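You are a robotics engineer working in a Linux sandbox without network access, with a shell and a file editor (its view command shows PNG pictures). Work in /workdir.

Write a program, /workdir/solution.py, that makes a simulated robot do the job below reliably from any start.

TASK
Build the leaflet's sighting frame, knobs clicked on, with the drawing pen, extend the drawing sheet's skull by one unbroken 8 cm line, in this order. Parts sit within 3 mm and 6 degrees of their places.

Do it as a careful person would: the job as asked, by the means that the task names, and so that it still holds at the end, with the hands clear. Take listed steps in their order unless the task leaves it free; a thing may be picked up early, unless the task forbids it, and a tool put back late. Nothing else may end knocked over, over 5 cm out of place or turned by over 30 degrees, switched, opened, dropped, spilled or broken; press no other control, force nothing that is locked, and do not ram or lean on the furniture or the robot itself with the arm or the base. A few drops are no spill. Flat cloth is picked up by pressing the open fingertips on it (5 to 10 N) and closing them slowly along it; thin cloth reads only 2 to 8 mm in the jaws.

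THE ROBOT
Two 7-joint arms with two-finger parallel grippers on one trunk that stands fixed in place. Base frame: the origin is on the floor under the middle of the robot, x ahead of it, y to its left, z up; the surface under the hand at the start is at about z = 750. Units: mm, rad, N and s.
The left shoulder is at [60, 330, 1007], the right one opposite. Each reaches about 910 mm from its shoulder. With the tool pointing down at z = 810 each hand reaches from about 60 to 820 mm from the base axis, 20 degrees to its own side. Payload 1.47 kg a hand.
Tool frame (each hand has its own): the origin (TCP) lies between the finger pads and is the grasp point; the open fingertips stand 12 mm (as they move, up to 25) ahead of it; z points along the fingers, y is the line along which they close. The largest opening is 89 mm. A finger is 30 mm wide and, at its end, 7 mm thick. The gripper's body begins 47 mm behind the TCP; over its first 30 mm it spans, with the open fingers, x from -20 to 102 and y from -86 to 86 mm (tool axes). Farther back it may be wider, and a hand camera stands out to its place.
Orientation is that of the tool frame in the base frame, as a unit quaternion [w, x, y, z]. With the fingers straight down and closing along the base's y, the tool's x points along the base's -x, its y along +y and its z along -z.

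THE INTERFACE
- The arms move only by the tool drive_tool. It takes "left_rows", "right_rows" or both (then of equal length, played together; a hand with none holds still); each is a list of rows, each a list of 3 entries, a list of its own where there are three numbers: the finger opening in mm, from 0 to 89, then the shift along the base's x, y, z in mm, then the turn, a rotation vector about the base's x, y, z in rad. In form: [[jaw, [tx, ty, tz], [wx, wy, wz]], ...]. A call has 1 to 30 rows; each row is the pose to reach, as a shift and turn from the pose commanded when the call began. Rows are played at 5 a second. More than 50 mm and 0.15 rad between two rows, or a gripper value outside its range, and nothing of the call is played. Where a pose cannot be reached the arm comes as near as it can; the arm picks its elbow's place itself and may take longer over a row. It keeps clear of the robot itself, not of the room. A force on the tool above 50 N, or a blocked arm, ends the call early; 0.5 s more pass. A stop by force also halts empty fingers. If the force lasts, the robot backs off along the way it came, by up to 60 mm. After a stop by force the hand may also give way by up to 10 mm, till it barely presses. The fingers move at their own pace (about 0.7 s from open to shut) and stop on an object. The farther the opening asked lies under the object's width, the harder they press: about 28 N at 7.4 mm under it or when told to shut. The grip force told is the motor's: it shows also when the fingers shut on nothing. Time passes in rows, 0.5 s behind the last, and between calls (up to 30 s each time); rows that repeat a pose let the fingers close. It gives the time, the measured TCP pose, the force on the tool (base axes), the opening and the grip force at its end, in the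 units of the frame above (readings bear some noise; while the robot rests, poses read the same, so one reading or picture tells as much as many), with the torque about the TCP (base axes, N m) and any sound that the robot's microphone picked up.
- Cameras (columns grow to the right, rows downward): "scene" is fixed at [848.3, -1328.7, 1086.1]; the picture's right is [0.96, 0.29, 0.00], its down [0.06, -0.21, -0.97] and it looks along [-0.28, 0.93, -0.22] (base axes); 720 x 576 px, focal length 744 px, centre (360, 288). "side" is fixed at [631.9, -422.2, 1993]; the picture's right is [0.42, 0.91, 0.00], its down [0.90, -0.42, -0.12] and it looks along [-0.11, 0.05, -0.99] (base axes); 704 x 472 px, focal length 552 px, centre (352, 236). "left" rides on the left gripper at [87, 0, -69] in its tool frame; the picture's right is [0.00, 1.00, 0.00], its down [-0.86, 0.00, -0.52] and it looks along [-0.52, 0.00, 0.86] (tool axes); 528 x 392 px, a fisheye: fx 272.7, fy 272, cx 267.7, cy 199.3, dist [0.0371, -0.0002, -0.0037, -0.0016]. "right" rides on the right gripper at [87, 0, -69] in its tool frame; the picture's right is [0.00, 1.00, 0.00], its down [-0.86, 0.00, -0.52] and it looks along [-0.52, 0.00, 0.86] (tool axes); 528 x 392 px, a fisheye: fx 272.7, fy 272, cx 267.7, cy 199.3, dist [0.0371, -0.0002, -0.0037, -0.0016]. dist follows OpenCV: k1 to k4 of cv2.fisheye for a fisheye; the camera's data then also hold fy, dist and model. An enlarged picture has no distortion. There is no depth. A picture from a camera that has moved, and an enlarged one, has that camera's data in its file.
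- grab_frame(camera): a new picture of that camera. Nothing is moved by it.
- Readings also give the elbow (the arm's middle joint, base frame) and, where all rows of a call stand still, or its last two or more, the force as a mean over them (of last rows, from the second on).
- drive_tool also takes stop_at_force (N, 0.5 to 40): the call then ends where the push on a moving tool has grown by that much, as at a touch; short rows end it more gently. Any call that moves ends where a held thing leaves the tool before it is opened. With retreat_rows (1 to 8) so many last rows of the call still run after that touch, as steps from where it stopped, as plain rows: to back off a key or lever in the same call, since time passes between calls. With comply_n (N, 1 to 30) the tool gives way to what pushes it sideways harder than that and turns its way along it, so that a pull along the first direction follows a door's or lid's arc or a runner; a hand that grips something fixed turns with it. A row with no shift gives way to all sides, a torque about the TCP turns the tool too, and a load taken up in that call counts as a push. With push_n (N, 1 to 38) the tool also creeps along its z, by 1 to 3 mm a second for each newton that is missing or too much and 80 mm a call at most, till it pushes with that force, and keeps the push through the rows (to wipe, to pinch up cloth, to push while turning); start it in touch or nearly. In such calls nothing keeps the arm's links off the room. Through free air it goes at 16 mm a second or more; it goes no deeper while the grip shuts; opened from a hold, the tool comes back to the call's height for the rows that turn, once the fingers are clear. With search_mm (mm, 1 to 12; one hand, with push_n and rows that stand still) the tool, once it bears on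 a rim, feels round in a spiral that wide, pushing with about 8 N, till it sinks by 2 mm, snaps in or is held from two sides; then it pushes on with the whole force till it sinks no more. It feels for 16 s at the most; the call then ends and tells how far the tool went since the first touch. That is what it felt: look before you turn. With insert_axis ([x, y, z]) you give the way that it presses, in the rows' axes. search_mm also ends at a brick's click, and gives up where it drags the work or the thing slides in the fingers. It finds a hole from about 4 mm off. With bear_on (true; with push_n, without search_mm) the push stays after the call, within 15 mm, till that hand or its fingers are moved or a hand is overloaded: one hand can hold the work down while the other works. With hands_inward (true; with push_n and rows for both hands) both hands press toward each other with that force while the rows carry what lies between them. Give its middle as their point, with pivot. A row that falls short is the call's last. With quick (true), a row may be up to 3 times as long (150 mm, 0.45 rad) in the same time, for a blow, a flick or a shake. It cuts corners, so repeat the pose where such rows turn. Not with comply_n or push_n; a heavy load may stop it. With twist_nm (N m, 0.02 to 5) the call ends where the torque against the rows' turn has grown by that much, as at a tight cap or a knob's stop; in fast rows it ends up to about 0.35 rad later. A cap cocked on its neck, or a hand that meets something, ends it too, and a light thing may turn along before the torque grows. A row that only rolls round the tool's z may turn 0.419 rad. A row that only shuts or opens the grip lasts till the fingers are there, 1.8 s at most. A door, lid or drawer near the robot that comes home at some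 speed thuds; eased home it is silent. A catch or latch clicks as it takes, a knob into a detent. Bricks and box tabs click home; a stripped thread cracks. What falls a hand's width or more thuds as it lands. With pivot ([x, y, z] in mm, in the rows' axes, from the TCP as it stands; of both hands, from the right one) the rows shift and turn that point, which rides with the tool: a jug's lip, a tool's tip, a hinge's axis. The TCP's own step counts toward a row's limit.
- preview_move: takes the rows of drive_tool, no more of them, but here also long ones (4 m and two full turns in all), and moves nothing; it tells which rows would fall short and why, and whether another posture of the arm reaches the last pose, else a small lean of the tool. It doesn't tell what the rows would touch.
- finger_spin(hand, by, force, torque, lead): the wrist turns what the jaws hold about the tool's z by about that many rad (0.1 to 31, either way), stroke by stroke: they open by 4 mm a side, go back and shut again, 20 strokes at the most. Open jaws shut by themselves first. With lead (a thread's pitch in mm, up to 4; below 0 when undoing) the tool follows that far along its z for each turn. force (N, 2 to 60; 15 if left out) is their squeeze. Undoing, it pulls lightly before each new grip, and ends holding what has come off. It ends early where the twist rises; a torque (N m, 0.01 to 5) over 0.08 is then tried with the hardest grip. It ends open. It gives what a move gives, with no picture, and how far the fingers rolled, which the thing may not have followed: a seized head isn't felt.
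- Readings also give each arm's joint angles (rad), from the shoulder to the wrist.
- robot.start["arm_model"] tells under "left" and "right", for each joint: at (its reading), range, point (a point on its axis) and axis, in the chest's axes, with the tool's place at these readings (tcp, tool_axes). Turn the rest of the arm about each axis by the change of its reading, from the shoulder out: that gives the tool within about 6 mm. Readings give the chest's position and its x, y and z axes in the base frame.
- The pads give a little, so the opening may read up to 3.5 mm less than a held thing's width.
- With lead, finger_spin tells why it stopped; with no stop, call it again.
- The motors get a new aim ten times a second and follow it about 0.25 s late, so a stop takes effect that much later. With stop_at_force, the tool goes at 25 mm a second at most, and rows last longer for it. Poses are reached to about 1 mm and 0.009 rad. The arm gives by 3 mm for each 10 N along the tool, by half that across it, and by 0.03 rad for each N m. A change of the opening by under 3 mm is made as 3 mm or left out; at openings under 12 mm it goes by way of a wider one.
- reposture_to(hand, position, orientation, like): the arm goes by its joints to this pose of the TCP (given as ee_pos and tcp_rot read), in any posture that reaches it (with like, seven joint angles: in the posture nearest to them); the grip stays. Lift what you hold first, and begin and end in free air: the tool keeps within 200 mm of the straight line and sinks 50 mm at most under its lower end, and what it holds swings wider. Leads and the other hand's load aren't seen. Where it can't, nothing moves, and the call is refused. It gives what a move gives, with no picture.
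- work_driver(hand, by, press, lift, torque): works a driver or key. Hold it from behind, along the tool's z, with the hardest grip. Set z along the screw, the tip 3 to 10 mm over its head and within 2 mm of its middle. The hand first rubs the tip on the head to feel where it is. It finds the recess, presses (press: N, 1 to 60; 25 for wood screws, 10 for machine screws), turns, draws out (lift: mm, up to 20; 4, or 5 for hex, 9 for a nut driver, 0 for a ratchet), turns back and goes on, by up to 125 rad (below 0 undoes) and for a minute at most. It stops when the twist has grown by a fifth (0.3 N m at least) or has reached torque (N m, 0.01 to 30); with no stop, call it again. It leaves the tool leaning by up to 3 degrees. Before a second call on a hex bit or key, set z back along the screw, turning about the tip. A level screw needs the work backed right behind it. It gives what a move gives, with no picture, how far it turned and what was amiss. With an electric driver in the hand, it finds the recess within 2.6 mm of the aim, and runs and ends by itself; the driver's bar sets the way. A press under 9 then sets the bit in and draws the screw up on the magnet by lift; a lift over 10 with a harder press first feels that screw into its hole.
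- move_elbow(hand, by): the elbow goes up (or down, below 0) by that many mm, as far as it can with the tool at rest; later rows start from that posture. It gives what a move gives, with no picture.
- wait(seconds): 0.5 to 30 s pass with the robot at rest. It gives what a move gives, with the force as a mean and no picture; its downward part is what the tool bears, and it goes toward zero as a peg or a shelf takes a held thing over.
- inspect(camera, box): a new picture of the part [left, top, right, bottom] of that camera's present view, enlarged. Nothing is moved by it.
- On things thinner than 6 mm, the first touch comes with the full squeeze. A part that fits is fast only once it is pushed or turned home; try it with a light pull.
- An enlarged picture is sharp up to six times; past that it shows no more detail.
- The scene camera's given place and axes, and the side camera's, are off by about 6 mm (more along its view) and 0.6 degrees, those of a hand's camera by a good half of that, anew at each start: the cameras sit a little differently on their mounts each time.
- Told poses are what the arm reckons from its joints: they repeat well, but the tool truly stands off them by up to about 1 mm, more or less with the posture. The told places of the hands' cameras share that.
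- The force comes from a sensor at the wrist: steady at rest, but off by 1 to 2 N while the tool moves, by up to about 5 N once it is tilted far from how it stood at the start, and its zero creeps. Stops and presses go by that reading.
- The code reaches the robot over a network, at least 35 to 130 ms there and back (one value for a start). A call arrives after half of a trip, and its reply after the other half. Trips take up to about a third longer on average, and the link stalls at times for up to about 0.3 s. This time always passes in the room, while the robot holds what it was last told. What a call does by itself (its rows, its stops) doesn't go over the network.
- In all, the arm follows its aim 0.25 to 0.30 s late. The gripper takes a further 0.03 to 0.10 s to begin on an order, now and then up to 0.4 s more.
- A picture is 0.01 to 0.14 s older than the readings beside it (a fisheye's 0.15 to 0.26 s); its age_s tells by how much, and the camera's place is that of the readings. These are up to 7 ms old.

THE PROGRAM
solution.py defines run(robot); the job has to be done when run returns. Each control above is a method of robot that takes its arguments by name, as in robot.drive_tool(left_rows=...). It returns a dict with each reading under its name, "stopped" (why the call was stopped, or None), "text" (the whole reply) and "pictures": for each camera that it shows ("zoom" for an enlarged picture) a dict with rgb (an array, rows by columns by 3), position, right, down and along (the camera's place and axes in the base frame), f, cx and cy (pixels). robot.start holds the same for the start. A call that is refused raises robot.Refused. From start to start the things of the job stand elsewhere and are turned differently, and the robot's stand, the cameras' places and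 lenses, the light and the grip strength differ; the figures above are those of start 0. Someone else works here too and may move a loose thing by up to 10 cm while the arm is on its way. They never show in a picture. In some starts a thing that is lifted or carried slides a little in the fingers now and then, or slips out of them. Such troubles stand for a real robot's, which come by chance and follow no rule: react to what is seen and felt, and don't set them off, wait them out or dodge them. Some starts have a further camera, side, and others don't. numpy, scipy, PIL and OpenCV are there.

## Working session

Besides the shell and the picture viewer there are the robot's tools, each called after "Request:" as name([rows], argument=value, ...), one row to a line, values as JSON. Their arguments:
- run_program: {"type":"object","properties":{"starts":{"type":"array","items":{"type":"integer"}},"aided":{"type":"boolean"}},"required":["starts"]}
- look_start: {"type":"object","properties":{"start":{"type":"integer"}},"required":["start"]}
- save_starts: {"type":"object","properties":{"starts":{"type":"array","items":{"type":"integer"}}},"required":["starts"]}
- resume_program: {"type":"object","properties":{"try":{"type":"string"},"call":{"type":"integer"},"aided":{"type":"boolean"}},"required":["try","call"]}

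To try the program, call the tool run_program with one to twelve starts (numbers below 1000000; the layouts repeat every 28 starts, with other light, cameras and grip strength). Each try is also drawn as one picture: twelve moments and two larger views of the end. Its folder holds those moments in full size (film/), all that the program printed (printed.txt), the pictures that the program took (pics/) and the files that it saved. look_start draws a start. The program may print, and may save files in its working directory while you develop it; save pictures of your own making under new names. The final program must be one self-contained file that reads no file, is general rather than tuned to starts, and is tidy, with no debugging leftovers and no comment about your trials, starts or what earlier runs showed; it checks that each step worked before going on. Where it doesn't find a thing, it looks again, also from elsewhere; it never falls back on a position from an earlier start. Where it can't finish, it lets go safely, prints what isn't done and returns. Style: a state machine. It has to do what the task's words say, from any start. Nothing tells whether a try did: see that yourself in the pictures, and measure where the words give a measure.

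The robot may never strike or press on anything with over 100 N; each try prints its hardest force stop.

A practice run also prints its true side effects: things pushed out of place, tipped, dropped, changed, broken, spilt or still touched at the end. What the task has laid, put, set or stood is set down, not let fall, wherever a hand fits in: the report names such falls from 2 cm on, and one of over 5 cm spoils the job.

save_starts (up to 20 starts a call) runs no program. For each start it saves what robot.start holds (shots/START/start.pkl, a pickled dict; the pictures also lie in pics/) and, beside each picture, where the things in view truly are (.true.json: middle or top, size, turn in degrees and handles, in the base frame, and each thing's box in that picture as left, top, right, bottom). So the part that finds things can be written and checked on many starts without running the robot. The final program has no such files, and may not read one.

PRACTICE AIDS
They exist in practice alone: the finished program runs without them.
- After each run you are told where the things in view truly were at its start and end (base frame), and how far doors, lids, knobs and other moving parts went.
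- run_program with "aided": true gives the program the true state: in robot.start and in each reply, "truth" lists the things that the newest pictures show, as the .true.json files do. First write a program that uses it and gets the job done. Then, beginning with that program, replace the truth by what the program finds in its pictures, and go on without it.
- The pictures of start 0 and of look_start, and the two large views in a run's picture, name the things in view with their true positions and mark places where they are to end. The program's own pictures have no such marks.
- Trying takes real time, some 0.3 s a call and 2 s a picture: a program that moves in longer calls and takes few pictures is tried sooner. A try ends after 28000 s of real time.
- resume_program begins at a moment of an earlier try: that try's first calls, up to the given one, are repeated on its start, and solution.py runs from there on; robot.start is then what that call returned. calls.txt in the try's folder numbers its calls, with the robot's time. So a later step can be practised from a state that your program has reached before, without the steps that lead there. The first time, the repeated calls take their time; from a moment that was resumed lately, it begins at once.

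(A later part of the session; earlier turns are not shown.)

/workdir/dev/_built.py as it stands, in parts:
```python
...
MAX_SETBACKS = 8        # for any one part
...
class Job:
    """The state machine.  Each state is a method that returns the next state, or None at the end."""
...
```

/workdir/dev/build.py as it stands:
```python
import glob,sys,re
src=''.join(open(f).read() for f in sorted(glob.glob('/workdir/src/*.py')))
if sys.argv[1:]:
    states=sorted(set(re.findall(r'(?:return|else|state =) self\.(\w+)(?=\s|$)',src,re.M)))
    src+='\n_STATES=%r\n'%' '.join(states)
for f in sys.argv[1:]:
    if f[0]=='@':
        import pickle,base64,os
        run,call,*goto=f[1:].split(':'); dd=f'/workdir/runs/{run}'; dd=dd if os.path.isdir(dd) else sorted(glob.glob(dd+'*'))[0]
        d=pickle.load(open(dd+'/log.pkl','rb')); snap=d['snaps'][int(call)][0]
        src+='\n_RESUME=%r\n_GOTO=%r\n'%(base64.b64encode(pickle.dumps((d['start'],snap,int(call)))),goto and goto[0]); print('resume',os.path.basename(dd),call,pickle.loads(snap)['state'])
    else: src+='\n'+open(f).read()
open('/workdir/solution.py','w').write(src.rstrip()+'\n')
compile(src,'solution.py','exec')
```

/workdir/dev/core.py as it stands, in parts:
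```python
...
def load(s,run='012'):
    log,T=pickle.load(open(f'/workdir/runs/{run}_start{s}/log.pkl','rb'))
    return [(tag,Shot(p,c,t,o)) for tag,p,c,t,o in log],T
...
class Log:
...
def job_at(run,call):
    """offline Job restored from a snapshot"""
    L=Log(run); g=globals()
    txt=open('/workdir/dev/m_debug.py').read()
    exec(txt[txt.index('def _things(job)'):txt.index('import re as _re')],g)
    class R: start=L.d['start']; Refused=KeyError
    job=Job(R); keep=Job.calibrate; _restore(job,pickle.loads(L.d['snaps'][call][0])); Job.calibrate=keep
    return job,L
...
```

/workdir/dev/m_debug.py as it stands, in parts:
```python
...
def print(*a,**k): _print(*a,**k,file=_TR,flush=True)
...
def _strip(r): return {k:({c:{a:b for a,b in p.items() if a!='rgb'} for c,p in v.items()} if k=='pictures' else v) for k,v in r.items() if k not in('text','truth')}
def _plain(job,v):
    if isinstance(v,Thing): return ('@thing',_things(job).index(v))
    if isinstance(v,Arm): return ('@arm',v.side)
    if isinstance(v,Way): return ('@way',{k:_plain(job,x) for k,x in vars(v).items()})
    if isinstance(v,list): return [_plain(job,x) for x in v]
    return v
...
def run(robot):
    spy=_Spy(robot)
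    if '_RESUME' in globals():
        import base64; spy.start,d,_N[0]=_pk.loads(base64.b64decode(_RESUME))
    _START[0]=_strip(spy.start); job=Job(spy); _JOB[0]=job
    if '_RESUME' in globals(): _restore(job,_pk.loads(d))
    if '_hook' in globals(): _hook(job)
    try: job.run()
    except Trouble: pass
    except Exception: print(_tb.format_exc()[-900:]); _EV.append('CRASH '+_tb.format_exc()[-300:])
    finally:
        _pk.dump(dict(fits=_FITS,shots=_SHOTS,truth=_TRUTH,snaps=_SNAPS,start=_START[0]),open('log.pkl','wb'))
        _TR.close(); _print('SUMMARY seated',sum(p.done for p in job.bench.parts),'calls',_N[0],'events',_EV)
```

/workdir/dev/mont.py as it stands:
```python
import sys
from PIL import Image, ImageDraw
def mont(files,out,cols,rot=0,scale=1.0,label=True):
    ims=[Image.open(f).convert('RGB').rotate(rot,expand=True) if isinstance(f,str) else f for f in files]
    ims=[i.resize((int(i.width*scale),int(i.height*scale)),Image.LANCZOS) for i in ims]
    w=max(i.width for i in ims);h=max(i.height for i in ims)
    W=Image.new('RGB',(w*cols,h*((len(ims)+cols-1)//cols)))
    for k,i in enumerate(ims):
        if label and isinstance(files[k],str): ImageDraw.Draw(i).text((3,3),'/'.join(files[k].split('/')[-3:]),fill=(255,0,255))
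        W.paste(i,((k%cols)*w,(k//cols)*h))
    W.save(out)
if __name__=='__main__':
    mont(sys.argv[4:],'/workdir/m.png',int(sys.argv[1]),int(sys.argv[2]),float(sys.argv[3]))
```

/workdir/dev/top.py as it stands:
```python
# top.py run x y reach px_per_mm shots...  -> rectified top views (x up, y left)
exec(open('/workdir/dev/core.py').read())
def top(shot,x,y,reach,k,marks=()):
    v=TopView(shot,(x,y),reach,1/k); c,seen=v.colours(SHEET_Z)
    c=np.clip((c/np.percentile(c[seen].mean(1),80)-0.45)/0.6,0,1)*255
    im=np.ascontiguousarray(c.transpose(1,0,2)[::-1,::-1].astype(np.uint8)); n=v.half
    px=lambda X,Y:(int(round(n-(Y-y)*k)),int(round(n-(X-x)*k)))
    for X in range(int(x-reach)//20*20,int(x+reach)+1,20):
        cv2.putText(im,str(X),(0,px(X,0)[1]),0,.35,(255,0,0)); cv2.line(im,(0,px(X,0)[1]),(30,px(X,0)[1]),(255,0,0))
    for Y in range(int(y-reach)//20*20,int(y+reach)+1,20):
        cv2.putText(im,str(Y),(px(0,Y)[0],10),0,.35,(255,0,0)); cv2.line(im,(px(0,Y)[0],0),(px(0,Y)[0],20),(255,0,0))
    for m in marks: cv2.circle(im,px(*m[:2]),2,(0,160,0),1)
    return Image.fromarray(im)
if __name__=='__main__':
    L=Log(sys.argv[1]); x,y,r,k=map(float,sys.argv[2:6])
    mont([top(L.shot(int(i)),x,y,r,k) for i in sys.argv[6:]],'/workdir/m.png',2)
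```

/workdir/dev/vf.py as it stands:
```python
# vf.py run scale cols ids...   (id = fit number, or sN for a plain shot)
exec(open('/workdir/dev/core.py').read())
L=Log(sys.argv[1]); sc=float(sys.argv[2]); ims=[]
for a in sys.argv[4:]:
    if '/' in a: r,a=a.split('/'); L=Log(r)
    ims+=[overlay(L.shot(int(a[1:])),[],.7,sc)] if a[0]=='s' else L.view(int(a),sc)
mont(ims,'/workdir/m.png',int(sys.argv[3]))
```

```bash
cd /workdir && export OMP_NUM_THREADS=1 OPENBLAS_NUM_THREADS=1; dev/pl 023 | awk '/== choose sight rod/{exit} {print}' | grep -E 'fit#|STOP|snap|thud|==' | grep -vE '== (use|choose|release|carry|grasp|insert)' | awk '/fit#(2|3|4|5|7|8|9|11|12|13|14|15|16|17|18|19) /{next} {print}' | cut -c1-150 | head -120
```

```text
 == calibrate @0
 fit#0 hand s=0.80/0.5 d=[0.0 -0.8 -4.3] r=[5 -3 -3] at=[3.3 -0.2 -2.8]
 fit#1 hand s=0.89/0.5 d=[-1.4 -1.5 -2.3] r=[6 -2 2] at=[2.9 -1.7 -0.6]
 == survey @5
 fit#6 base s=0.74/1.0 d=[0.9 -0.9 -0.1] r=[0 -0 13] at=[399.1 -134.1 749.9]
 fit#10 leaflet s=0.51/0.7 d=[-0.2 3.0 -0.0] r=[-1 -1 2] at=[361.0 -522.0 750.0]
 == approach post @22
 fit#20 post s=0.80/0.9 d=[1.2 -0.7 0.2] r=[1 -1 -1] at=[475.8 43.7 754.2]
 == align post @38
 fit#21 post s=0.78/0.5 d=[1.4 0.0 -0.5] r=[2 -6 -0] at=[478.7 -181.2 785.1]
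 fit#22 base s=0.78/0.4 d=[0.7 -2.3 -0.2] r=[-0 -1 -9] at=[398.3 -131.8 749.8]
 43 t66 drive r n5 j0 [0.0 0.0 -23.0] {sf: 5} -> [477.9 -179.7 878.6] F[0.5 0.0 0.3] w18.1 g28 STOP 5 (right) FORCE 
 == check post @45
 fit#23 post s=0.82/0.9 d=[-0.4 0.1 1.0] r=[2 7 1] at=[477.5 -179.3 755.0]
 == approach post @47
 fit#24 post s=0.81/0.9 d=[1.4 0.1 0.2] r=[-3 -2 1] at=[478.3 116.1 754.2]
 == align post @62
 fit#25 post s=0.78/0.5 d=[1.4 0.0 -0.7] r=[-1 -0 0] at=[318.0 -179.7 784.7]
 fit#26 base s=0.75/0.3 d=[0.0 0.6 -0.0] r=[-0 -0 1] at=[398.3 -132.4 750.0]
 67 t95 drive r n5 j0 [0.0 0.0 -23.0] {sf: 5} -> [317.8 -180.3 879.7] F[0.9 0.3 0.6] w18.1 g28 STOP 5 (right) FORCE 
 == check post @69
 fit#27 post s=0.79/0.9 d=[-0.1 0.5 0.9] r=[1 7 -0] at=[317.8 -180.2 754.9]
 == approach bottom rail @79
 fit#28 bottom rail s=0.74/1.0 d=[1.1 -0.0 -0.1] r=[-4 3 1] at=[349.4 267.0 767.9]
 == align bottom rail @97
 fit#29 bottom rail s=0.62/0.5 d=[0.4 0.0 2.3] r=[1 -12 -2] at=[398.0 -180.2 928.9]
 fit#30 base s=0.68/0.3 d=[0.2 -0.2 -0.3] r=[0 0 -4] at=[398.1 -132.2 749.7]
 == check bottom rail @104
 fit#31 bottom rail s=0.92/0.5 d=[0.1 0.7 -0.7] r=[-1 5 -0] at=[398.2 -179.5 771.3]
 == approach grid pane @106
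 fit#32 grid pane s=0.55/0.8 d=[0.2 1.5 -0.2] r=[-24 0 -0] at=[482.7 257.6 753.8]
 == align grid pane @122
 fit#33 grid pane s=0.50/0.4 d=[0.6 -0.1 0.7] r=[1 4 0] at=[397.4 -179.8 929.3]
 fit#34 base s=0.63/0.4 d=[-0.3 -0.4 -0.1] r=[0 -0 3] at=[398.4 -131.8 749.9]
 127 t189 drive l n27 j0 [0.0 0.0 -131.0] {sf: 5} -> [414.4 -179.9 893.7] F[0.0 0.4 0.2] w3.6 g26 STOP 27 (left) FORCE 
 == check grid pane @129
 fit#35 grid pane s=0.61/1.0 d=[-0.3 0.1 -0.6] r=[-1 6 -2] at=[398.0 -179.7 791.4]
 == approach top rail @131
 fit#36 top rail s=0.92/1.0 d=[-0.1 0.5 -0.2] r=[-1 1 -0] at=[413.5 255.2 774.8]
 == align top rail @145
 fit#37 top rail s=0.78/0.5 d=[-0.1 0.0 0.9] r=[-0 -1 -1] at=[398.6 -179.3 929.6]
 fit#38 base s=0.69/0.2 d=[-0.0 0.4 0.0] r=[-0 -0 0] at=[398.4 -132.2 750.0]
 == check top rail @152
 fit#39 top rail s=0.86/0.9 d=[0.5 0.4 0.6] r=[-1 7 5] at=[399.1 -179.8 896.6]
 == approach knob @168
 fit#40 knob s=0.50/0.8 d=[1.4 0.2 -0.4] r=[-0 -0 -0] at=[338.4 97.5 767.6]
 == align knob @191
 fit#41 knob s=0.62/0.6 d=[0.8 -0.1 -0.3] r=[0 6 -0] at=[478.9 -179.8 931.0]
 fit#42 base s=0.76/0.3 d=[0.4 -0.5 -0.1] r=[-0 -1 0] at=[398.0 -131.6 749.9]
 fit#43 post s=0.68/0.1 d=[-0.1 -0.4 0.2] r=[1 -0 0] at=[478.2 -179.5 754.2]
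 196 t294 drive r n4 j0 [0.0 0.0 -17.0] {sf: 5} -> [477.4 -179.5 936.2] F[0.2 0.1 0.6] w19.6 g28 STOP 4 (right) FORCE 
 == press knob @198
 202 t301 drive r n4 j0 [0.0 0.0 -16.0] {sf: 3} -> [477.5 -179.7 952.7] F[0.1 0.2 1.3] w0.0 g22 STOP 4 (right) FORCE 
 208 t306 drive r n1 j0 [-0.3 -0.7 -3.0] -> [479.0 -179.3 951.3] F[-0.5 0.2 23.8] w0.0 g22 {'heard': 'snap'}
 == check knob @209
 fit#44 knob s=0.64/1.0 d=[-0.6 0.1 1.8] r=[-2 3 -0] at=[477.5 -179.6 907.8]
 == approach knob @211
 fit#45 knob s=0.49/1.0 d=[3.4 0.4 0.0] r=[-0 0 -0] at=[228.6 -37.9 750.0]
 == align knob @224
 fit#46 knob s=0.44/0.6 d=[0.3 -0.1 -0.1] r=[-1 1 -0] at=[317.4 -179.5 930.5]
 fit#47 base s=0.71/0.2 d=[0.1 0.8 0.2] r=[-0 -0 -2] at=[397.9 -132.5 750.2]
 fit#48 post s=0.66/0.1 d=[-0.6 0.2 0.3] r=[0 -0 -0] at=[317.6 -180.4 754.3]
 229 t334 drive r n4 j0 [0.0 0.0 -17.0] {sf: 5} -> [317.5 -180.6 933.8] F[-0.2 0.4 0.6] w18.8 g28 STOP 4 (right) FORCE 
 == press knob @231
 235 t341 drive r n4 j0 [0.0 0.0 -16.0] {sf: 3} -> [317.3 -180.3 952.6] F[0.4 0.2 0.6] w0.0 g22 STOP 4 (right) FORCE 
 240 t346 drive r n1 j0 [-1.0 -0.9 -3.0] -> [318.2 -180.1 951.0] F[-0.5 -0.3 22.8] w0.0 g22 {'heard': 'snap'}
 == check knob @241
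 fit#49 knob s=0.64/1.0 d=[0.5 0.3 0.8] r=[-13 -21 0] at=[318.2 -180.3 906.8]
 == approach sight rod @243
 fit#50 sight rod s=0.75/0.8 d=[0.3 -0.2 -0.4] r=[-2 -3 0] at=[412.3 105.4 753.6]
 == align sight rod @257
 fit#51 sight rod s=0.65/0.4 d=[-2.3 0.0 1.5] r=[-1 52 0] at=[397.8 -80.2 781.9]
 fit#52 base s=0.62/0.3 d=[-0.3 1.1 -0.1] r=[-0 0 2] at=[398.2 -133.6 749.9]
 262 t376 drive r n5 j0 [0.0 0.0 -23.0] {sf: 5} -> [398.5 -79.0 839.8] F[1.4 1.3 0.1] w9.7 g28 STOP 3 (right) FORCE 
 265 t395 drive r n4 j0 [0.0 0.0 -16.3] {sf: 5} -> [398.7 -80.8 837.6] F[0.3 1.8 0.9] w9.7 g28 STOP 2 (right) FORCE 
 268 t414 drive r n3 j0 [0.0 0.0 -14.3] {sf: 5} -> [398.7 -82.0 835.5] F[2.0 1.5 0.2] w9.7 g28 STOP 2 (right) FORCE 
 == recover sight rod @268
 == survey sight rod @269
 fit#53 board s=0.83/1.0 d=[0.3 -0.7 -0.5] r=[-0 0 -0] at=[399.9 175.5 749.5]
 fit#54 board s=0.60/0.8 d=[7.6 0.1 -0.5] r=[-1 -0 0] at=[397.5 117.2 749.5]
 fit#55 board s=0.58/1.0 d=[2.4 -1.7 -0.4] r=[-0 -0 -0] at=[398.8 149.4 749.6]
 fit#56 board s=0.62/0.9 d=[-1.2 0.2 -0.5] r=[-0 0 -0] at=[400.9 198.0 749.5]
 fit#57 board s=0.82/1.0 d=[0.3 -0.7 -0.1] r=[-0 0 -0] at=[399.9 175.5 749.9]
 fit#58 base s=0.35/0.6 d=[2.8 -0.5 -0.1] r=[0 0 -3] at=[386.6 -129.4 749.9]
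 fit#59 base s=0.44/0.5 d=[-6.4 -0.4 -0.2] r=[0 -0 48] at=[398.6 -112.5 749.8]
 fit#60 base s=0.31/0.8 d=[-3.3 2.0 -0.0] r=[-0 -0 51] at=[398.5 -72.7 750.0]
 fit#61 base s=0.41/0.6 d=[-0.9 -0.2 -0.1] r=[0 -0 21] at=[399.1 -91.4 749.9]
 fit#62 base s=0.64/0.6 d=[-0.7 1.2 -0.0] r=[-0 -0 4] at=[398.9 -134.8 750.0]
 fit#63 leaflet s=0.50/0.7 d=[2.6 2.9 0.0] r=[-2 -1 1] at=[360.7 -521.8 750.0]
 fit#64 leaflet s=0.42/0.6 d=[-2.8 1.7 -0.4] r=[3 0 6] at=[356.9 -396.3 749.6]
 fit#65 leaflet s=0.37/0.9 d=[3.0 5.0 -0.1] r=[-1 0 -36] at=[369.8 -446.5 749.9]
 fit#66 leaflet s=0.46/0.7 d=[2.4 -4.6 -0.2] r=[3 2 -48] at=[389.7 -521.7 749.8]
 fit#67 leaflet s=0.49/0.7 d=[0.0 0.2 -0.0] r=[-0 -0 1] at=[361.2 -522.0 750.0]
 284 t449 drive r n8 j0 [16.1 72.1 -85.4] -> [416.0 -147.8 1004.0] F[0.5 0.4 -0.3] w0.0 g21 STOP 8 (right) the held thing left the tool {'heard': 'thu
 == recover sight rod @284
 == survey sight rod @287
 fit#68 board s=0.82/1.0 d=[0.5 -0.7 -0.4] r=[-0 0 -1] at=[399.9 175.3 749.6]
 fit#69 board s=0.60/0.8 d=[4.7 -0.0 -0.5] r=[-0 -0 0] at=[397.4 117.1 749.5]
 fit#70 board s=0.58/1.0 d=[2.2 1.2 -0.4] r=[-1 -0 0] at=[398.8 149.6 749.6]
 fit#71 board s=0.62/0.9 d=[-0.9 0.1 -0.5] r=[-0 0 -0] at=[400.8 197.7 749.5]
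 fit#72 board s=0.82/1.0 d=[0.5 -0.7 -0.1] r=[-0 0 -1] at=[399.9 175.3 749.9]
 fit#73 base s=0.51/0.5 d=[-3.3 -5.4 -0.1] r=[-0 -0 41] at=[398.7 -113.3 749.9]
 fit#74 base s=0.63/0.7 d=[2.0 0.1 -0.3] r=[0 -0 10] at=[399.3 -133.7 749.7]
 fit#75 base s=0.29/0.5 d=[-4.6 -6.6 0.1] r=[-0 -0 19] at=[439.1 -103.2 750.1]
 fit#76 base s=0.30/0.8 d=[-3.5 2.1 -0.0] r=[-0 0 48] at=[398.7 -72.9 750.0]
 fit#77 base s=0.62/0.7 d=[-0.7 0.1 -0.0] r=[0 -0 8] at=[399.0 -133.7 750.0]
 fit#78 leaflet s=0.49/0.7 d=[-0.1 -4.3 -0.1] r=[1 -0 -11] at=[353.8 -521.6 749.9]
 fit#79 leaflet s=0.50/0.7 d=[4.3 1.1 -0.2] r=[0 2 20] at=[367.5 -409.4 749.8]
 fit#80 leaflet s=0.36/0.9 d=[2.3 5.0 -0.1] r=[-1 -0 -34] at=[369.4 -446.0 749.9]
 fit#81 leaflet s=0.46/0.7 d=[2.1 -4.7 -0.2] r=[3 2 -46] at=[389.5 -521.5 749.8]
 fit#82 leaflet s=0.49/0.7 d=[0.2 0.2 0.0] r=[-0 -0 0] at=[361.2 -522.2 750.0]
```

```bash
cd /workdir && dev/pl 023 '== approach sight rod' | head -70
```

```text
 == approach sight rod @243
 fit#50 sight rod s=0.75/0.8 d=[0.3 -0.2 -0.4] r=[-2 -3 0] at=[412.3 105.4 753.6]
 == grasp sight rod @248
 250 t362 drive r n2 j24 [-0.2 0.1 -30.0] -> [412.5 105.2 864.3] F[0.2 0.4 0.2] w24.4 g0 
 251 t364 drive r n4 j24 [0.0 0.0 -40.0] {sf: 4} -> [412.2 105.5 823.8] F[0.1 0.4 0.3] w24.4 g0 
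 253 t366 drive r n3 j0 [0.0 0.0 30.0] -> [412.4 105.3 854.3] F[0.5 0.6 -0.9] w9.9 g2 
 == use sight rod @253
 == carry sight rod @253
 == align sight rod @257
 fit#51 sight rod s=0.65/0.4 d=[-2.3 0.0 1.5] r=[-1 52 0] at=[397.8 -80.2 781.9]
 fit#52 base s=0.62/0.3 d=[-0.3 1.1 -0.1] r=[-0 0 2] at=[398.2 -133.6 749.9]
 261 t375 drive r n1 j0 [0.2 1.3 -8.6] -> [398.4 -78.9 845.3] F[0.9 1.2 -0.1] w9.7 g28 
 == insert sight rod @261
 262 t376 drive r n5 j0 [0.0 0.0 -23.0] {sf: 5} -> [398.5 -79.0 839.8] F[1.4 1.3 0.1] w9.7 g28 STOP 3 (right) FORCE 
 263 t393 drive r n2 j0 [0.0 0.0 0.0] {'push_n': 8, 'search_mm': 3, 'insert_axis': [0, 0, -1]} -> [400.8 -80.1 837.7] F[-2.6 2.0 6.4] w9.9 g28 {'the right tool went since the first touch': [
 264 t394 drive r n1 j0 [-2.9 0.7 1.0] -> [399.0 -80.4 837.7] F[-0.1 1.5 3.5] w9.7 g28 
 265 t395 drive r n4 j0 [0.0 0.0 -16.3] {sf: 5} -> [398.7 -80.8 837.6] F[0.3 1.8 0.9] w9.7 g28 STOP 2 (right) FORCE 
 266 t412 drive r n2 j0 [0.0 0.0 0.0] {'push_n': 8, 'search_mm': 3, 'insert_axis': [0, 0, -1]} -> [399.5 -83.5 835.7] F[-1.1 4.0 6.5] w9.7 g27 {'the right tool went since the first touch': [
 267 t413 drive r n1 j0 [-1.6 4.1 1.0] -> [399.1 -83.0 835.7] F[1.5 -0.8 6.0] w9.7 g27 
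 268 t414 drive r n3 j0 [0.0 0.0 -14.3] {sf: 5} -> [398.7 -82.0 835.5] F[2.0 1.5 0.2] w9.7 g28 STOP 2 (right) FORCE 
 !! TROUBLE the sight rod stops 10 mm short of its seat
Setback: the sight rod stops 10 mm short of its seat
 == recover sight rod @268
 269 t418 drive r n15 j0 [0.0 0.0 150.0] -> [397.7 -82.1 986.4] F[0.2 0.4 -0.5] w9.7 g28 
 == survey sight rod @269
 fit#53 board s=0.83/1.0 d=[0.3 -0.7 -0.5] r=[-0 0 -0] at=[399.9 175.5 749.5]
 fit#54 board s=0.60/0.8 d=[7.6 0.1 -0.5] r=[-1 -0 0] at=[397.5 117.2 749.5]
 fit#55 board s=0.58/1.0 d=[2.4 -1.7 -0.4] r=[-0 -0 -0] at=[398.8 149.4 749.6]
 fit#56 board s=0.62/0.9 d=[-1.2 0.2 -0.5] r=[-0 0 -0] at=[400.9 198.0 749.5]
 fit#57 board s=0.82/1.0 d=[0.3 -0.7 -0.1] r=[-0 0 -0] at=[399.9 175.5 749.9]
 fit#58 base s=0.35/0.6 d=[2.8 -0.5 -0.1] r=[0 0 -3] at=[386.6 -129.4 749.9]
 fit#59 base s=0.44/0.5 d=[-6.4 -0.4 -0.2] r=[0 -0 48] at=[398.6 -112.5 749.8]
 fit#60 base s=0.31/0.8 d=[-3.3 2.0 -0.0] r=[-0 -0 51] at=[398.5 -72.7 750.0]
 fit#61 base s=0.41/0.6 d=[-0.9 -0.2 -0.1] r=[0 -0 21] at=[399.1 -91.4 749.9]
 fit#62 base s=0.64/0.6 d=[-0.7 1.2 -0.0] r=[-0 -0 4] at=[398.9 -134.8 750.0]
 fit#63 leaflet s=0.50/0.7 d=[2.6 2.9 0.0] r=[-2 -1 1] at=[360.7 -521.8 750.0]
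 fit#64 leaflet s=0.42/0.6 d=[-2.8 1.7 -0.4] r=[3 0 6] at=[356.9 -396.3 749.6]
 fit#65 leaflet s=0.37/0.9 d=[3.0 5.0 -0.1] r=[-1 0 -36] at=[369.8 -446.5 749.9]
 fit#66 leaflet s=0.46/0.7 d=[2.4 -4.6 -0.2] r=[3 2 -48] at=[389.7 -521.7 749.8]
 fit#67 leaflet s=0.49/0.7 d=[0.0 0.2 -0.0] r=[-0 -0 1] at=[361.2 -522.0 750.0]
 == use sight rod @283
 == carry sight rod @283
 284 t449 drive r n8 j0 [16.1 72.1 -85.4] -> [416.0 -147.8 1004.0] F[0.5 0.4 -0.3] w0.0 g21 STOP 8 (right) the held thing left the tool {'heard': 'thud'}
 !! TROUBLE the sight rod slipped out of the fingers
Setback: the sight rod slipped out of the fingers
 == recover sight rod @284
 286 t451 drive r n1 j8 [0.0 0.0 0.0] -> [415.9 -147.6 1004.0] F[0.5 0.6 -0.3] w8.0 g0 
 == survey sight rod @287
 fit#68 board s=0.82/1.0 d=[0.5 -0.7 -0.4] r=[-0 0 -1] at=[399.9 175.3 749.6]
 fit#69 board s=0.60/0.8 d=[4.7 -0.0 -0.5] r=[-0 -0 0] at=[397.4 117.1 749.5]
 fit#70 board s=0.58/1.0 d=[2.2 1.2 -0.4] r=[-1 -0 0] at=[398.8 149.6 749.6]
 fit#71 board s=0.62/0.9 d=[-0.9 0.1 -0.5] r=[-0 0 -0] at=[400.8 197.7 749.5]
 fit#72 board s=0.82/1.0 d=[0.5 -0.7 -0.1] r=[-0 0 -1] at=[399.9 175.3 749.9]
 fit#73 base s=0.51/0.5 d=[-3.3 -5.4 -0.1] r=[-0 -0 41] at=[398.7 -113.3 749.9]
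 fit#74 base s=0.63/0.7 d=[2.0 0.1 -0.3] r=[0 -0 10] at=[399.3 -133.7 749.7]
 fit#75 base s=0.29/0.5 d=[-4.6 -6.6 0.1] r=[-0 -0 19] at=[439.1 -103.2 750.1]
 fit#76 base s=0.30/0.8 d=[-3.5 2.1 -0.0] r=[-0 0 48] at=[398.7 -72.9 750.0]
 fit#77 base s=0.62/0.7 d=[-0.7 0.1 -0.0] r=[0 -0 8] at=[399.0 -133.7 750.0]
 fit#78 leaflet s=0.49/0.7 d=[-0.1 -4.3 -0.1] r=[1 -0 -11] at=[353.8 -521.6 749.9]
 fit#79 leaflet s=0.50/0.7 d=[4.3 1.1 -0.2] r=[0 2 20] at=[367.5 -409.4 749.8]
 fit#80 leaflet s=0.36/0.9 d=[2.3 5.0 -0.1] r=[-1 -0 -34] at=[369.4 -446.0 749.9]
 fit#81 leaflet s=0.46/0.7 d=[2.1 -4.7 -0.2] r=[3 2 -46] at=[389.5 -521.5 749.8]
 fit#82 leaflet s=0.49/0.7 d=[0.2 0.2 0.0] r=[-0 -0 0] at=[361.2 -522.2 750.0]
 == choose sight rod @292
 == search sight rod @292
 fit#89 sight rod s=0.79/1.0 d=[-0.4 3.4 0.1] r=[0 0 -4] at=[367.8 -11.0 755.1]
 fit#90 sight rod s=0.79/1.0 d=[-0.9 1.6 0.1] r=[0 -0 42] at=[440.9 -11.4 755.1]
 fit#92 sight rod s=0.87/0.4 d=[1.0 1.1 -0.0] r=[0 0 37] at=[467.6 -179.6 777.0]
 fit#93 sight rod s=0.70/1.0 d=[1.9 -2.4 0.0] r=[-0 -0 5] at=[369.7 -13.6 755.1]
 fit#94 sight rod s=0.73/1.0 d=[0.3 -2.4 -0.1] r=[0 0 8] at=[441.2 -13.5 755.0]
```

```bash
cd /workdir && export OMP_NUM_THREADS=1 OPENBLAS_NUM_THREADS=1; python dev/vf.py 023 1.2 2 51 52
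```

```text
(no output)
```

View /workdir/m.png

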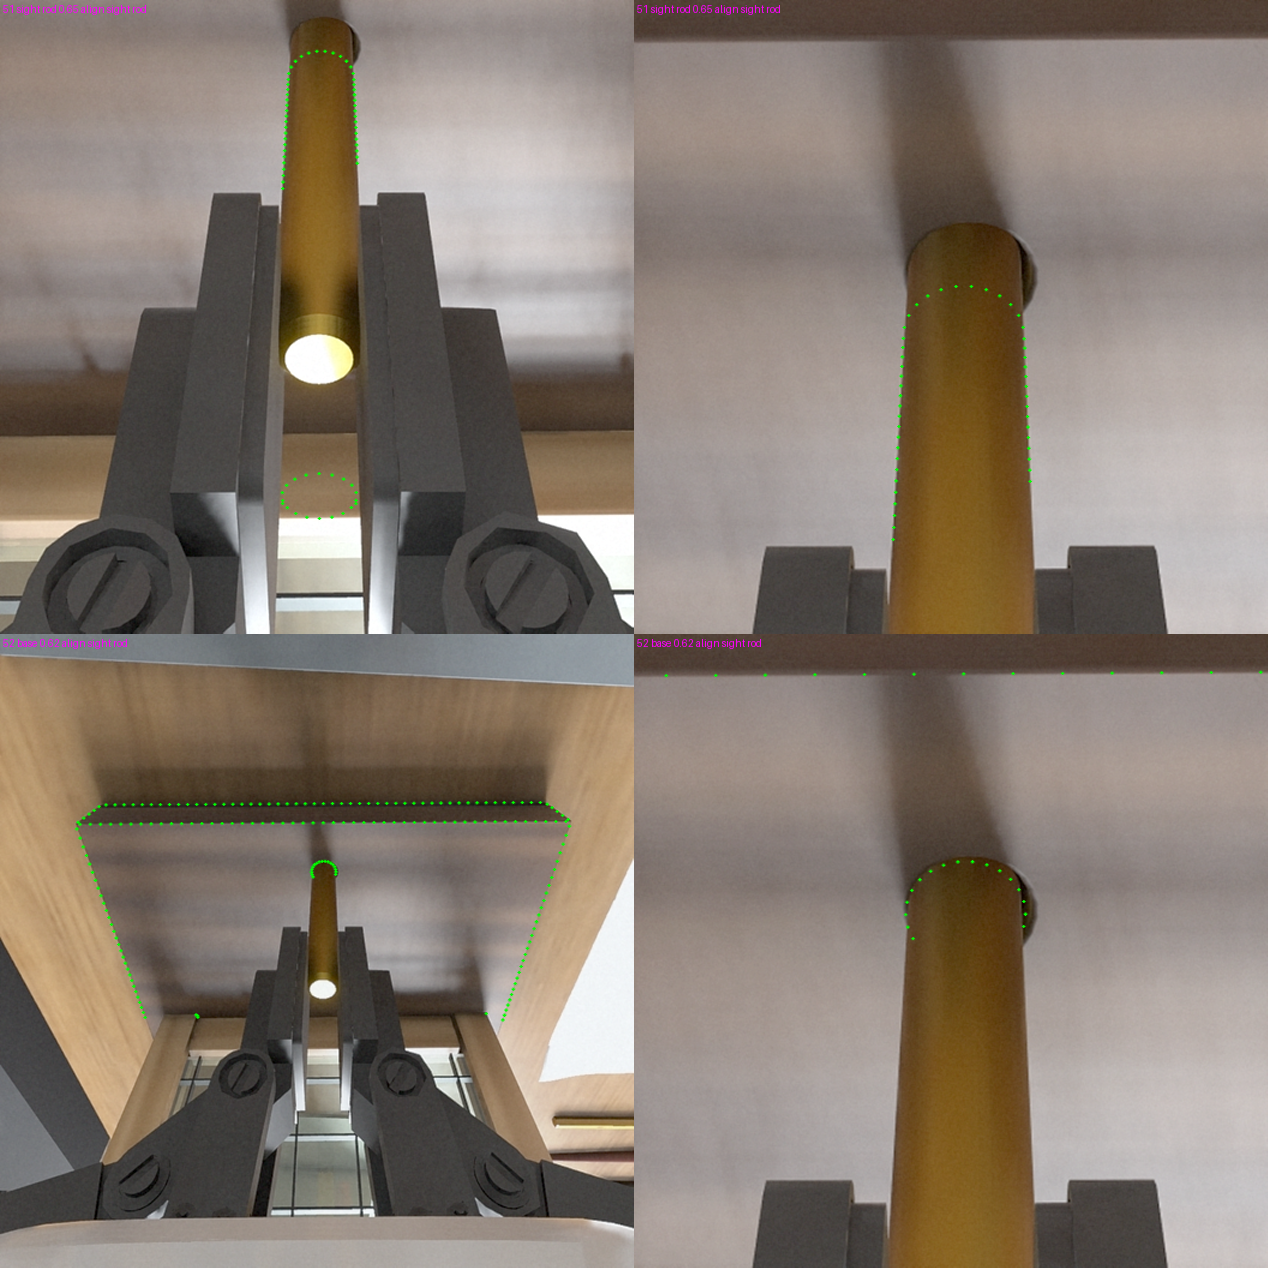

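```bash
cd /workdir && export OMP_NUM_THREADS=1 OPENBLAS_NUM_THREADS=1
cat > dev/h_skip.py <<'E'
def _hook(job):
    def skip(self):
        for p in self.bench.parts[:-1]: p.done=True
        return self.choose
    Job.skip=skip
    global MAX_SETBACKS; MAX_SETBACKS=1
E
python dev/build.py dev/m_debug.py dev/h_x1.py dev/h_skip.py @023:241:skip
```

```text
resume 023_start1 241 check
```

Request:
resume_program(try="023_start1", call=241)

```text
start 1: the program ran to its end; ended at 353 s after 2 calls; force stops 0; side effects: none; picture: runs/024_start1/film.png
truly, at the start (base frame, mm): frame base middle [399.0, -132.0, 761.0], turned -180.0 degrees; grooved post middle [479.0, 118.0, 836.0], turned -92.0 degrees; grooved post middle [476.0, 43.0, 836.0], turned -92.0 degrees; bottom rail middle [350.0, 268.0, 778.0], turned -92.0 degrees; grid pane middle [483.0, 258.0, 806.0], turned -92.0 degrees; top rail middle [415.0, 255.0, 780.0], turned -92.0 degrees; sight rod middle [414.0, 105.0, 790.0], turned -92.0 degrees; sight sleeve middle [411.0, 40.0, 788.0], turned -92.0 degrees; peep sight middle [326.0, 159.0, 792.0], turned -92.0 degrees; post knob middle [338.0, 98.0, 778.0], turned -92.0 degrees; post knob middle [230.0, -38.0, 760.0], turned -105.0 degrees; drawing pen middle [697.0, 75.0, 756.0], turned -173.0 degrees; drawing sheet middle [700.0, -54.0, 750.0], its own corners [[552.0, 151.0, 750.0], [550.0, -260.0, 758.0], [848.0, -260.0, 754.0], [848.0, 160.0, 754.0]], 100% lying open; frame board middle [402.0, 176.0, 764.0], turned -92.0 degrees; graphite pencil middle [666.0, -323.0, 754.0], turned -2.0 degrees; frame leaflet middle [350.0, -520.0, 883.0], turned -94.0 degrees
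truly, at the end (base frame, mm): frame base middle [400.0, -132.0, 761.0], turned -180.0 degrees; grooved post middle [320.0, -180.0, 836.0], turned -180.0 degrees; grooved post middle [480.0, -180.0, 836.0], turned 0.0 degrees; bottom rail middle [399.0, -180.0, 782.0], turned 0.0 degrees; grid pane middle [400.0, -180.0, 844.0], turned -180.0 degrees; top rail middle [400.0, -180.0, 902.0], turned -179.0 degrees; sight rod middle [414.0, 105.0, 790.0], turned -92.0 degrees; sight sleeve middle [411.0, 40.0, 788.0], turned -92.0 degrees; peep sight middle [326.0, 159.0, 792.0], turned -92.0 degrees; post knob middle [480.0, -180.0, 917.0], turned 136.0 degrees; post knob middle [319.0, -180.0, 917.0], turned -106.0 degrees; drawing pen middle [697.0, 75.0, 756.0], turned -173.0 degrees; drawing sheet middle [700.0, -54.0, 750.0], its own corners [[552.0, 151.0, 750.0], [550.0, -260.0, 758.0], [848.0, -260.0, 754.0], [848.0, 160.0, 754.0]], 100% lying open; pen cap middle [690.0, 134.0, 758.0], turned -173.0 degrees; frame board middle [402.0, 176.0, 764.0], turned -92.0 degrees; graphite pencil middle [666.0, -323.0, 754.0], turned -2.0 degrees
SUMMARY seated 10 calls 243 events ['CRASH        ~~~~~~~~~~~~~^^^^^^^^\n  File "solution.py", line 947, in zoom\n    view = Shot(self.lens, self.tool @ self.mount, self.tool, self.opening)\n  File "solution.py", line 301, in __init__\n    self.rgb = np.asarray(picture[\'rgb\'], np.float32)\n                          ~~~~~~~^^^^^^^\nKeyError: \'rgb\'\n']
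```

```bash
cd /workdir && export OMP_NUM_THREADS=1 OPENBLAS_NUM_THREADS=1; python - <<'E'
p='/workdir/dev/m_debug.py'; s=open(p).read()
if '_blank' not in s:
    s=s.replace("def _plain(job,v):","def _blank(start):\n    for c in('left','right'): start['pictures'][c]['rgb']=np.zeros((392,528,3),np.uint8)\n    return start\ndef _plain(job,v):")
    s=s.replace("_pk.loads(base64.b64decode(_RESUME))\n","_pk.loads(base64.b64decode(_RESUME)); _blank(spy.start)\n")
    open(p,'w').write(s)
p='/workdir/dev/core.py'; s=open(p).read()
s=s.replace("class R: start=L.d['start'];","class R: start=_blank(L.d['start']);"); open(p,'w').write(s)
import pickle
print({pickle.load(open(f'shots/{k}/start.pkl','rb'))['pictures']['left']['rgb'].shape for k in range(70)})
E
python dev/build.py dev/m_debug.py dev/h_x1.py dev/h_skip.py @023:241:skip
```

```text
{(392, 528, 3)}
resume 023_start1 241 check
```

Request:
resume_program(try="023_start1", call=241)

```text
start 1: the program ran to its end; ended at 511 s after 106 calls; force stops 0; side effects: none; picture: runs/025_start1/film.png
truly, at the start (base frame, mm): frame base middle [399.0, -132.0, 761.0], turned -180.0 degrees; grooved post middle [479.0, 118.0, 836.0], turned -92.0 degrees; grooved post middle [476.0, 43.0, 836.0], turned -92.0 degrees; bottom rail middle [350.0, 268.0, 778.0], turned -92.0 degrees; grid pane middle [483.0, 258.0, 806.0], turned -92.0 degrees; top rail middle [415.0, 255.0, 780.0], turned -92.0 degrees; sight rod middle [414.0, 105.0, 790.0], turned -92.0 degrees; sight sleeve middle [411.0, 40.0, 788.0], turned -92.0 degrees; peep sight middle [326.0, 159.0, 792.0], turned -92.0 degrees; post knob middle [338.0, 98.0, 778.0], turned -92.0 degrees; post knob middle [230.0, -38.0, 760.0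], turned -105.0 degrees; drawing pen middle [697.0, 75.0, 756.0], turned -173.0 degrees; drawing sheet middle [700.0, -54.0, 750.0], its own corners [[552.0, 151.0, 750.0], [550.0, -260.0, 758.0], [848.0, -260.0, 754.0], [848.0, 160.0, 754.0]], 100% lying open; frame board middle [402.0, 176.0, 764.0], turned -92.0 degrees; graphite pencil middle [666.0, -323.0, 754.0], turned -2.0 degrees; frame leaflet middle [350.0, -520.0, 883.0], turned -94.0 degrees
truly, at the end (base frame, mm): frame base middle [400.0, -132.0, 761.0], turned -180.0 degrees; grooved post middle [320.0, -180.0, 836.0], turned -180.0 degrees; grooved post middle [480.0, -180.0, 836.0], turned 0.0 degrees; bottom rail middle [399.0, -180.0, 782.0], turned 0.0 degrees; grid pane middle [400.0, -180.0, 844.0], turned -180.0 degrees; top rail middle [400.0, -180.0, 902.0], turned -179.0 degrees; sight rod middle [414.0, 105.0, 790.0], turned -92.0 degrees; sight sleeve middle [411.0, 40.0, 788.0], turned -92.0 degrees; peep sight middle [326.0, 159.0, 792.0], turned -92.0 degrees; post knob middle [480.0, -180.0, 917.0], turned 136.0 degrees; post knob middle [319.0, -180.0, 917.0], turned -106.0 degrees; drawing pen middle [628.0, 50.0, 912.0], turned 126.0 degrees; drawing sheet middle [699.0, -53.0, 750.0], its own corners [[551.0, 151.0, 750.0], [550.0, -260.0, 758.0], [848.0, -260.0, 754.0], [847.0, 160.0, 754.0]], 100% lying open; pen cap middle [681.0, 42.0, 936.0], turned 126.0 degrees; frame board middle [402.0, 176.0, 764.0], turned -92.0 degrees; ink bottle cap middle [913.0, -132.0, 803.0], turned -70.0 degrees
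SUMMARY seated 10 calls 347 events []
```

```bash
cd /workdir && export OMP_NUM_THREADS=1 OPENBLAS_NUM_THREADS=1; dev/pl 025 '== approach' | grep -v 'wait r'; python - <<'E'
exec(open('/workdir/dev/core.py').read())
L=Log('025')
print([(i,r[4]) for i,r in enumerate(L.raw)][3:])
E
```

```text
 == approach drawing pen @260
 fit#9 drawing pen s=0.70/1.0 d=[0.5 -0.3 -0.1] r=[10 1 1] at=[703.1 11.4 757.0]
 == grasp drawing pen @266
 268 t395 drive l n1 j20 [0.8 -0.6 -29.9] -> [694.5 93.7 819.8] F[0.4 0.3 -0.2] w20.0 g0 
 269 t398 drive l n4 j20 [0.0 0.0 -40.0] {sf: 4} -> [694.6 94.5 778.1] F[0.3 0.4 -0.1] w20.0 g0 
 271 t400 drive l n3 j0 [0.0 0.0 30.0] -> [694.1 94.5 807.3] F[0.0 0.2 -1.0] w11.6 g28 
 == use drawing pen @271
 == read_sketch drawing pen @271
DBG strain 0.21759603128996485 0.6369885720758259 [-81.53618137 -8.70925532 0. ]
 fit#10 drawing pen s=0.64/0.7 d=[2.6 -0.1 -2.9] r=[0 34 -2] at=[672.1 50.8 778.5]
DBG before held [-80.5 0.0 20.1] [0.999 -0.002 -0.034] tip [672.2 50.0 778.6]
 287 t424 drive l n3 j0 [0.0 -0.1 -23.3] -> [670.2 69.8 836.4] F[-1.9 1.5 0.1] w11.6 g28 
 288 t425 wait l {'seconds': 0.5} -> [670.0 69.8 836.4] F[-2.1 1.5 0.0] w11.6 g27 
 289 t426 drive l n13 j0 [0.0 0.0 -13.0] {sf: 1} -> [670.4 69.6 834.3] F[-2.1 1.4 0.7] w11.6 g28 STOP 4 (left) FORCE 
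 290 t427 wait l {'seconds': 0.5} -> [670.3 69.7 834.4] F[-2.1 1.6 0.3] w11.6 g28 
DBG touch [0. 0.1 0.3] tip [672.0 49.8 753.9]
 291 t428 drive l n1 j0 [-0.5 0.4 -1.2] -> [670.0 70.4 834.4] F[-2.0 1.1 2.0] w11.6 g28 
 292 t429 wait l {'seconds': 0.5} -> [670.0 70.5 834.4] F[-2.1 1.1 2.7] w11.6 g28 
DBG press [ 0. -0.4 2.7]
 fit#11 drawing pen s=0.66/0.7 d=[-0.0 0.0 -0.2] r=[-0 -1 -1] at=[672.4 51.6 753.6]
DBG pressed held [-80.5 0.1 19.9] [0.999 -0.003 -0.034] tip [672.2 50.8 753.9]
 294 t436 drive l n28 j0 [-81.5 -8.7 0.0] -> [589.2 62.2 834.6] F[-0.9 1.5 3.3] w11.6 g28 
 295 t437 wait l {'seconds': 0.5} -> [589.2 62.2 834.6] F[-0.9 1.4 3.3] w11.6 g27 
DBG end [ 1.2 -0.1 3.3]
 fit#12 drawing pen s=0.66/0.7 d=[0.9 0.0 -0.6] r=[-0 2 0] at=[591.6 43.6 754.7]
DBG after held [-79.6 0.1 19.4] [0.999 -0.002 -0.035] tip [591.7 43.1 755.0]
 297 t439 drive l n5 j0 [0.0 0.0 25.0] -> [587.9 61.6 858.4] F[-1.9 1.5 0.0] w11.6 g28 
DBG strain 0.17369305045248837 0.6230570355119718 [-81.53618137 -8.70925532 0. ]
 299 t442 drive l n8 j0 [71.5 8.8 1.0] -> [659.4 71.0 859.0] F[-2.3 1.2 0.1] w11.6 g28 
 fit#13 drawing pen s=0.66/0.7 d=[-0.8 -0.0 0.6] r=[-0 -1 -0] at=[661.7 52.1 778.3]
DBG before held [-80.4 0.2 20.0] [0.999 -0.003 -0.034] tip [661.8 51.6 778.5]
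 301 t444 drive l n3 j0 [0.2 -0.3 -23.3] -> [660.0 70.1 836.3] F[-1.9 1.3 0.1] w11.6 g28 
 302 t445 wait l {'seconds': 0.5} -> [659.9 70.1 836.3] F[-2.1 1.3 0.3] w11.6 g28 
 303 t446 drive l n13 j0 [0.0 0.0 -13.0] {sf: 1} -> [660.0 70.3 834.6] F[-2.1 1.3 0.4] w11.6 g28 STOP 4 (left) FORCE 
 304 t447 wait l {'seconds': 0.5} -> [660.0 70.3 834.6] F[-2.0 1.3 0.4] w11.6 g28 
DBG touch [0.1 0. 0.1] tip [662.4 50.9 754.1]
 305 t448 drive l n1 j0 [0.1 -0.4 -2.9] -> [660.5 70.2 834.5] F[-2.7 2.6 4.6] w11.6 g28 
 306 t449 wait l {'seconds': 0.5} -> [660.3 70.2 834.5] F[-2.4 2.4 4.7] w11.6 g28 
DBG press [-0.3 1.1 4.4]
 fit#14 drawing pen s=0.67/0.7 d=[0.3 0.0 -0.4] r=[-0 2 -0] at=[662.3 50.8 754.4]
DBG pressed held [-80.1 0.2 19.7] [0.999 -0.003 -0.036] tip [662.1 50.5 754.4]
 308 t456 drive l n28 j0 [-81.5 -8.7 0.0] -> [579.8 61.3 834.5] F[-0.8 1.6 5.1] w11.6 g27 
 309 t457 wait l {'seconds': 0.5} -> [579.8 61.3 834.5] F[-0.5 1.4 4.9] w11.6 g28 
DBG end [1.6 0.1 4.6]
 fit#15 drawing pen s=0.66/0.7 d=[-0.3 0.0 0.4] r=[0 -3 1] at=[582.3 41.6 753.9]
DBG after held [-80.5 0.2 19.9] [0.999 -0.002 -0.034] tip [582.3 41.1 754.2]
 311 t459 drive l n5 j0 [0.0 0.0 25.0] -> [578.1 61.2 857.0] F[-2.2 1.4 -0.1] w11.6 g28 
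DBG strain 0.19074559776101602 0.635692629472919 [-77.20724414 27.62320496 0. ]
 313 t462 drive l n8 j0 [71.3 9.0 2.4] -> [649.6 70.5 858.4] F[-2.2 1.4 -0.1] w11.6 g28 
 fit#16 drawing pen s=0.63/0.7 d=[-2.7 -0.1 -1.7] r=[0 32 -1] at=[651.1 50.2 776.0]
DBG before held [-82.5 0.1 20.8] [0.998 -0.003 -0.066] tip [651.6 49.8 775.9]
 315 t464 drive l n3 j0 [0.1 0.6 -21.3] -> [649.7 70.4 837.7] F[-2.1 1.6 -0.1] w11.6 g28 
 316 t465 wait l {'seconds': 0.5} -> [649.6 70.4 837.9] F[-2.1 1.6 0.0] w11.6 g28 
 317 t466 drive l n13 j0 [0.0 0.0 -13.0] {sf: 1} -> [649.6 70.4 834.6] F[-2.1 1.4 0.5] w11.6 g28 STOP 6 (left) FORCE 
 318 t468 wait l {'seconds': 0.5} -> [649.7 70.5 834.7] F[-2.0 1.5 0.4] w11.6 g28 
DBG touch [ 0.1 -0.1 0.4] tip [651.5 49.7 752.2]
 319 t468 drive l n1 j0 [0.4 0.3 -1.6] -> [650.6 70.2 834.4] F[-1.7 1.0 2.6] w11.6 g28 
 320 t469 wait l {'seconds': 0.5} -> [650.6 70.3 834.4] F[-1.9 0.9 3.1] w11.6 g28 
DBG press [ 0.2 -0.7 3.1]
 fit#17 drawing pen s=0.62/0.7 d=[0.0 -0.0 -0.0] r=[-0 -2 -1] at=[652.6 50.3 751.8]
DBG pressed held [-82.5 0.2 20.6] [0.998 -0.004 -0.063] tip [652.8 49.5 752.0]
 322 t476 drive l n28 j0 [-77.2 27.6 0.0] -> [573.6 97.5 834.6] F[-1.3 1.0 3.3] w11.6 g28 
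 323 t477 wait l {'seconds': 0.5} -> [573.6 97.5 834.6] F[-1.4 0.9 3.5] w11.6 g28 
DBG end [ 0.7 -0.7 3.5]
 fit#18 drawing pen s=0.63/0.7 d=[0.1 0.0 -0.2] r=[-0 5 0] at=[575.9 76.9 751.9]
DBG after held [-82.3 0.2 20.8] [0.998 -0.003 -0.068] tip [575.9 76.5 752.4]
 325 t479 drive l n5 j0 [0.0 0.0 25.0] -> [572.6 98.6 858.3] F[-2.0 1.2 0.2] w11.6 g28 
DBG strain 0.09587592326348837 0.2335439261975371 [-81.53618137 -8.70925532 0. ]
 327 t482 drive l n9 j0 [69.1 -46.9 3.5] -> [642.2 52.0 861.1] F[-2.0 1.6 -0.3] w11.6 g28 
 fit#19 drawing pen s=0.63/0.7 d=[4.9 -0.0 -0.6] r=[0 -21 -0] at=[641.8 51.6 781.3]
DBG before held [-77.9 0.1 18.4] [0.999 -0.004 -0.047] tip [642.0 50.9 781.1]
 329 t484 drive l n3 j0 [0.2 -0.5 -26.2] -> [642.6 51.7 837.2] F[-2.9 2.0 3.1] w11.6 g28 
 330 t485 wait l {'seconds': 0.5} -> [642.6 51.7 837.2] F[-2.9 2.0 2.9] w11.6 g28 
 331 t486 drive l n13 j0 [0.0 0.0 -13.0] {sf: 1} -> [642.6 51.6 837.2] F[-2.0 1.4 0.5] w11.6 g28 STOP 2 (left) FORCE 
 332 t487 wait l {'seconds': 0.5} -> [642.6 51.6 837.2] F[-2.2 1.4 0.3] w11.6 g28 
DBG touch [ 0.7 -0.6 -2.6] tip [642.5 50.4 757.2]
 333 t488 drive l n1 j0 [-0.5 -0.6 -3.9] -> [642.6 51.2 837.2] F[-3.4 3.5 6.6] w11.6 g28 
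 334 t489 wait l {'seconds': 0.5} -> [642.5 51.2 837.2] F[-3.1 2.9 6.1] w11.6 g28 
DBG press [-0.2 0.9 3.2]
 fit#20 drawing pen s=0.66/0.7 d=[0.7 -0.0 -0.7] r=[-0 -2 -1] at=[642.3 51.5 757.9]
DBG pressed held [-77.2 0.2 17.6] [0.999 -0.004 -0.045] tip [642.4 51.0 758.1]
 336 t496 drive l n28 j0 [-81.5 -8.7 0.0] -> [562.7 42.7 836.5] F[0.0 2.1 3.9] w11.6 g27 
 337 t497 wait l {'seconds': 0.5} -> [562.5 42.6 836.5] F[0.2 2.2 3.9] w11.6 g28 
DBG end [3.1 0.2 1. ]
 fit#21 drawing pen s=0.63/0.7 d=[-0.0 -0.0 -0.1] r=[0 -18 1] at=[562.7 44.6 757.2]
DBG after held [-77.5 0.1 16.1] [1.000 -0.003 -0.027] tip [563.1 44.0 757.4]
 339 t499 drive l n5 j0 [0.0 0.0 25.0] -> [559.5 42.3 858.2] F[-2.1 1.6 -0.3] w11.6 g28 
[(3, 247), (4, 252), (5, 266), (6, 275), (7, 277), (8, 286), (9, 293), (10, 296), (11, 298), (12, 300), (13, 307), (14, 310), (15, 312), (16, 314), (17, 321), (18, 324), (19, 326), (20, 328), (21, 335), (22, 338), (23, 340), (24, 347)]
```

```bash
cd /workdir && export OMP_NUM_THREADS=1 OPENBLAS_NUM_THREADS=1; python dev/top.py 025 670 40 110 2.9 7 24; cp m.png m1.png; python dev/vf.py 025 1.2 2 10 11 16 19; python dev/mont.py 1 0 1 m1.png m.png 2>/dev/null || python - <<'E'
from PIL import Image
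a,b=Image.open('m1.png'),Image.open('m.png'); W=Image.new('RGB',(max(a.width,b.width),a.height+b.height)); W.paste(a,(0,0)); W.paste(b,(0,a.height)); W.save('m.png')
E
```

```text
(no output)
```

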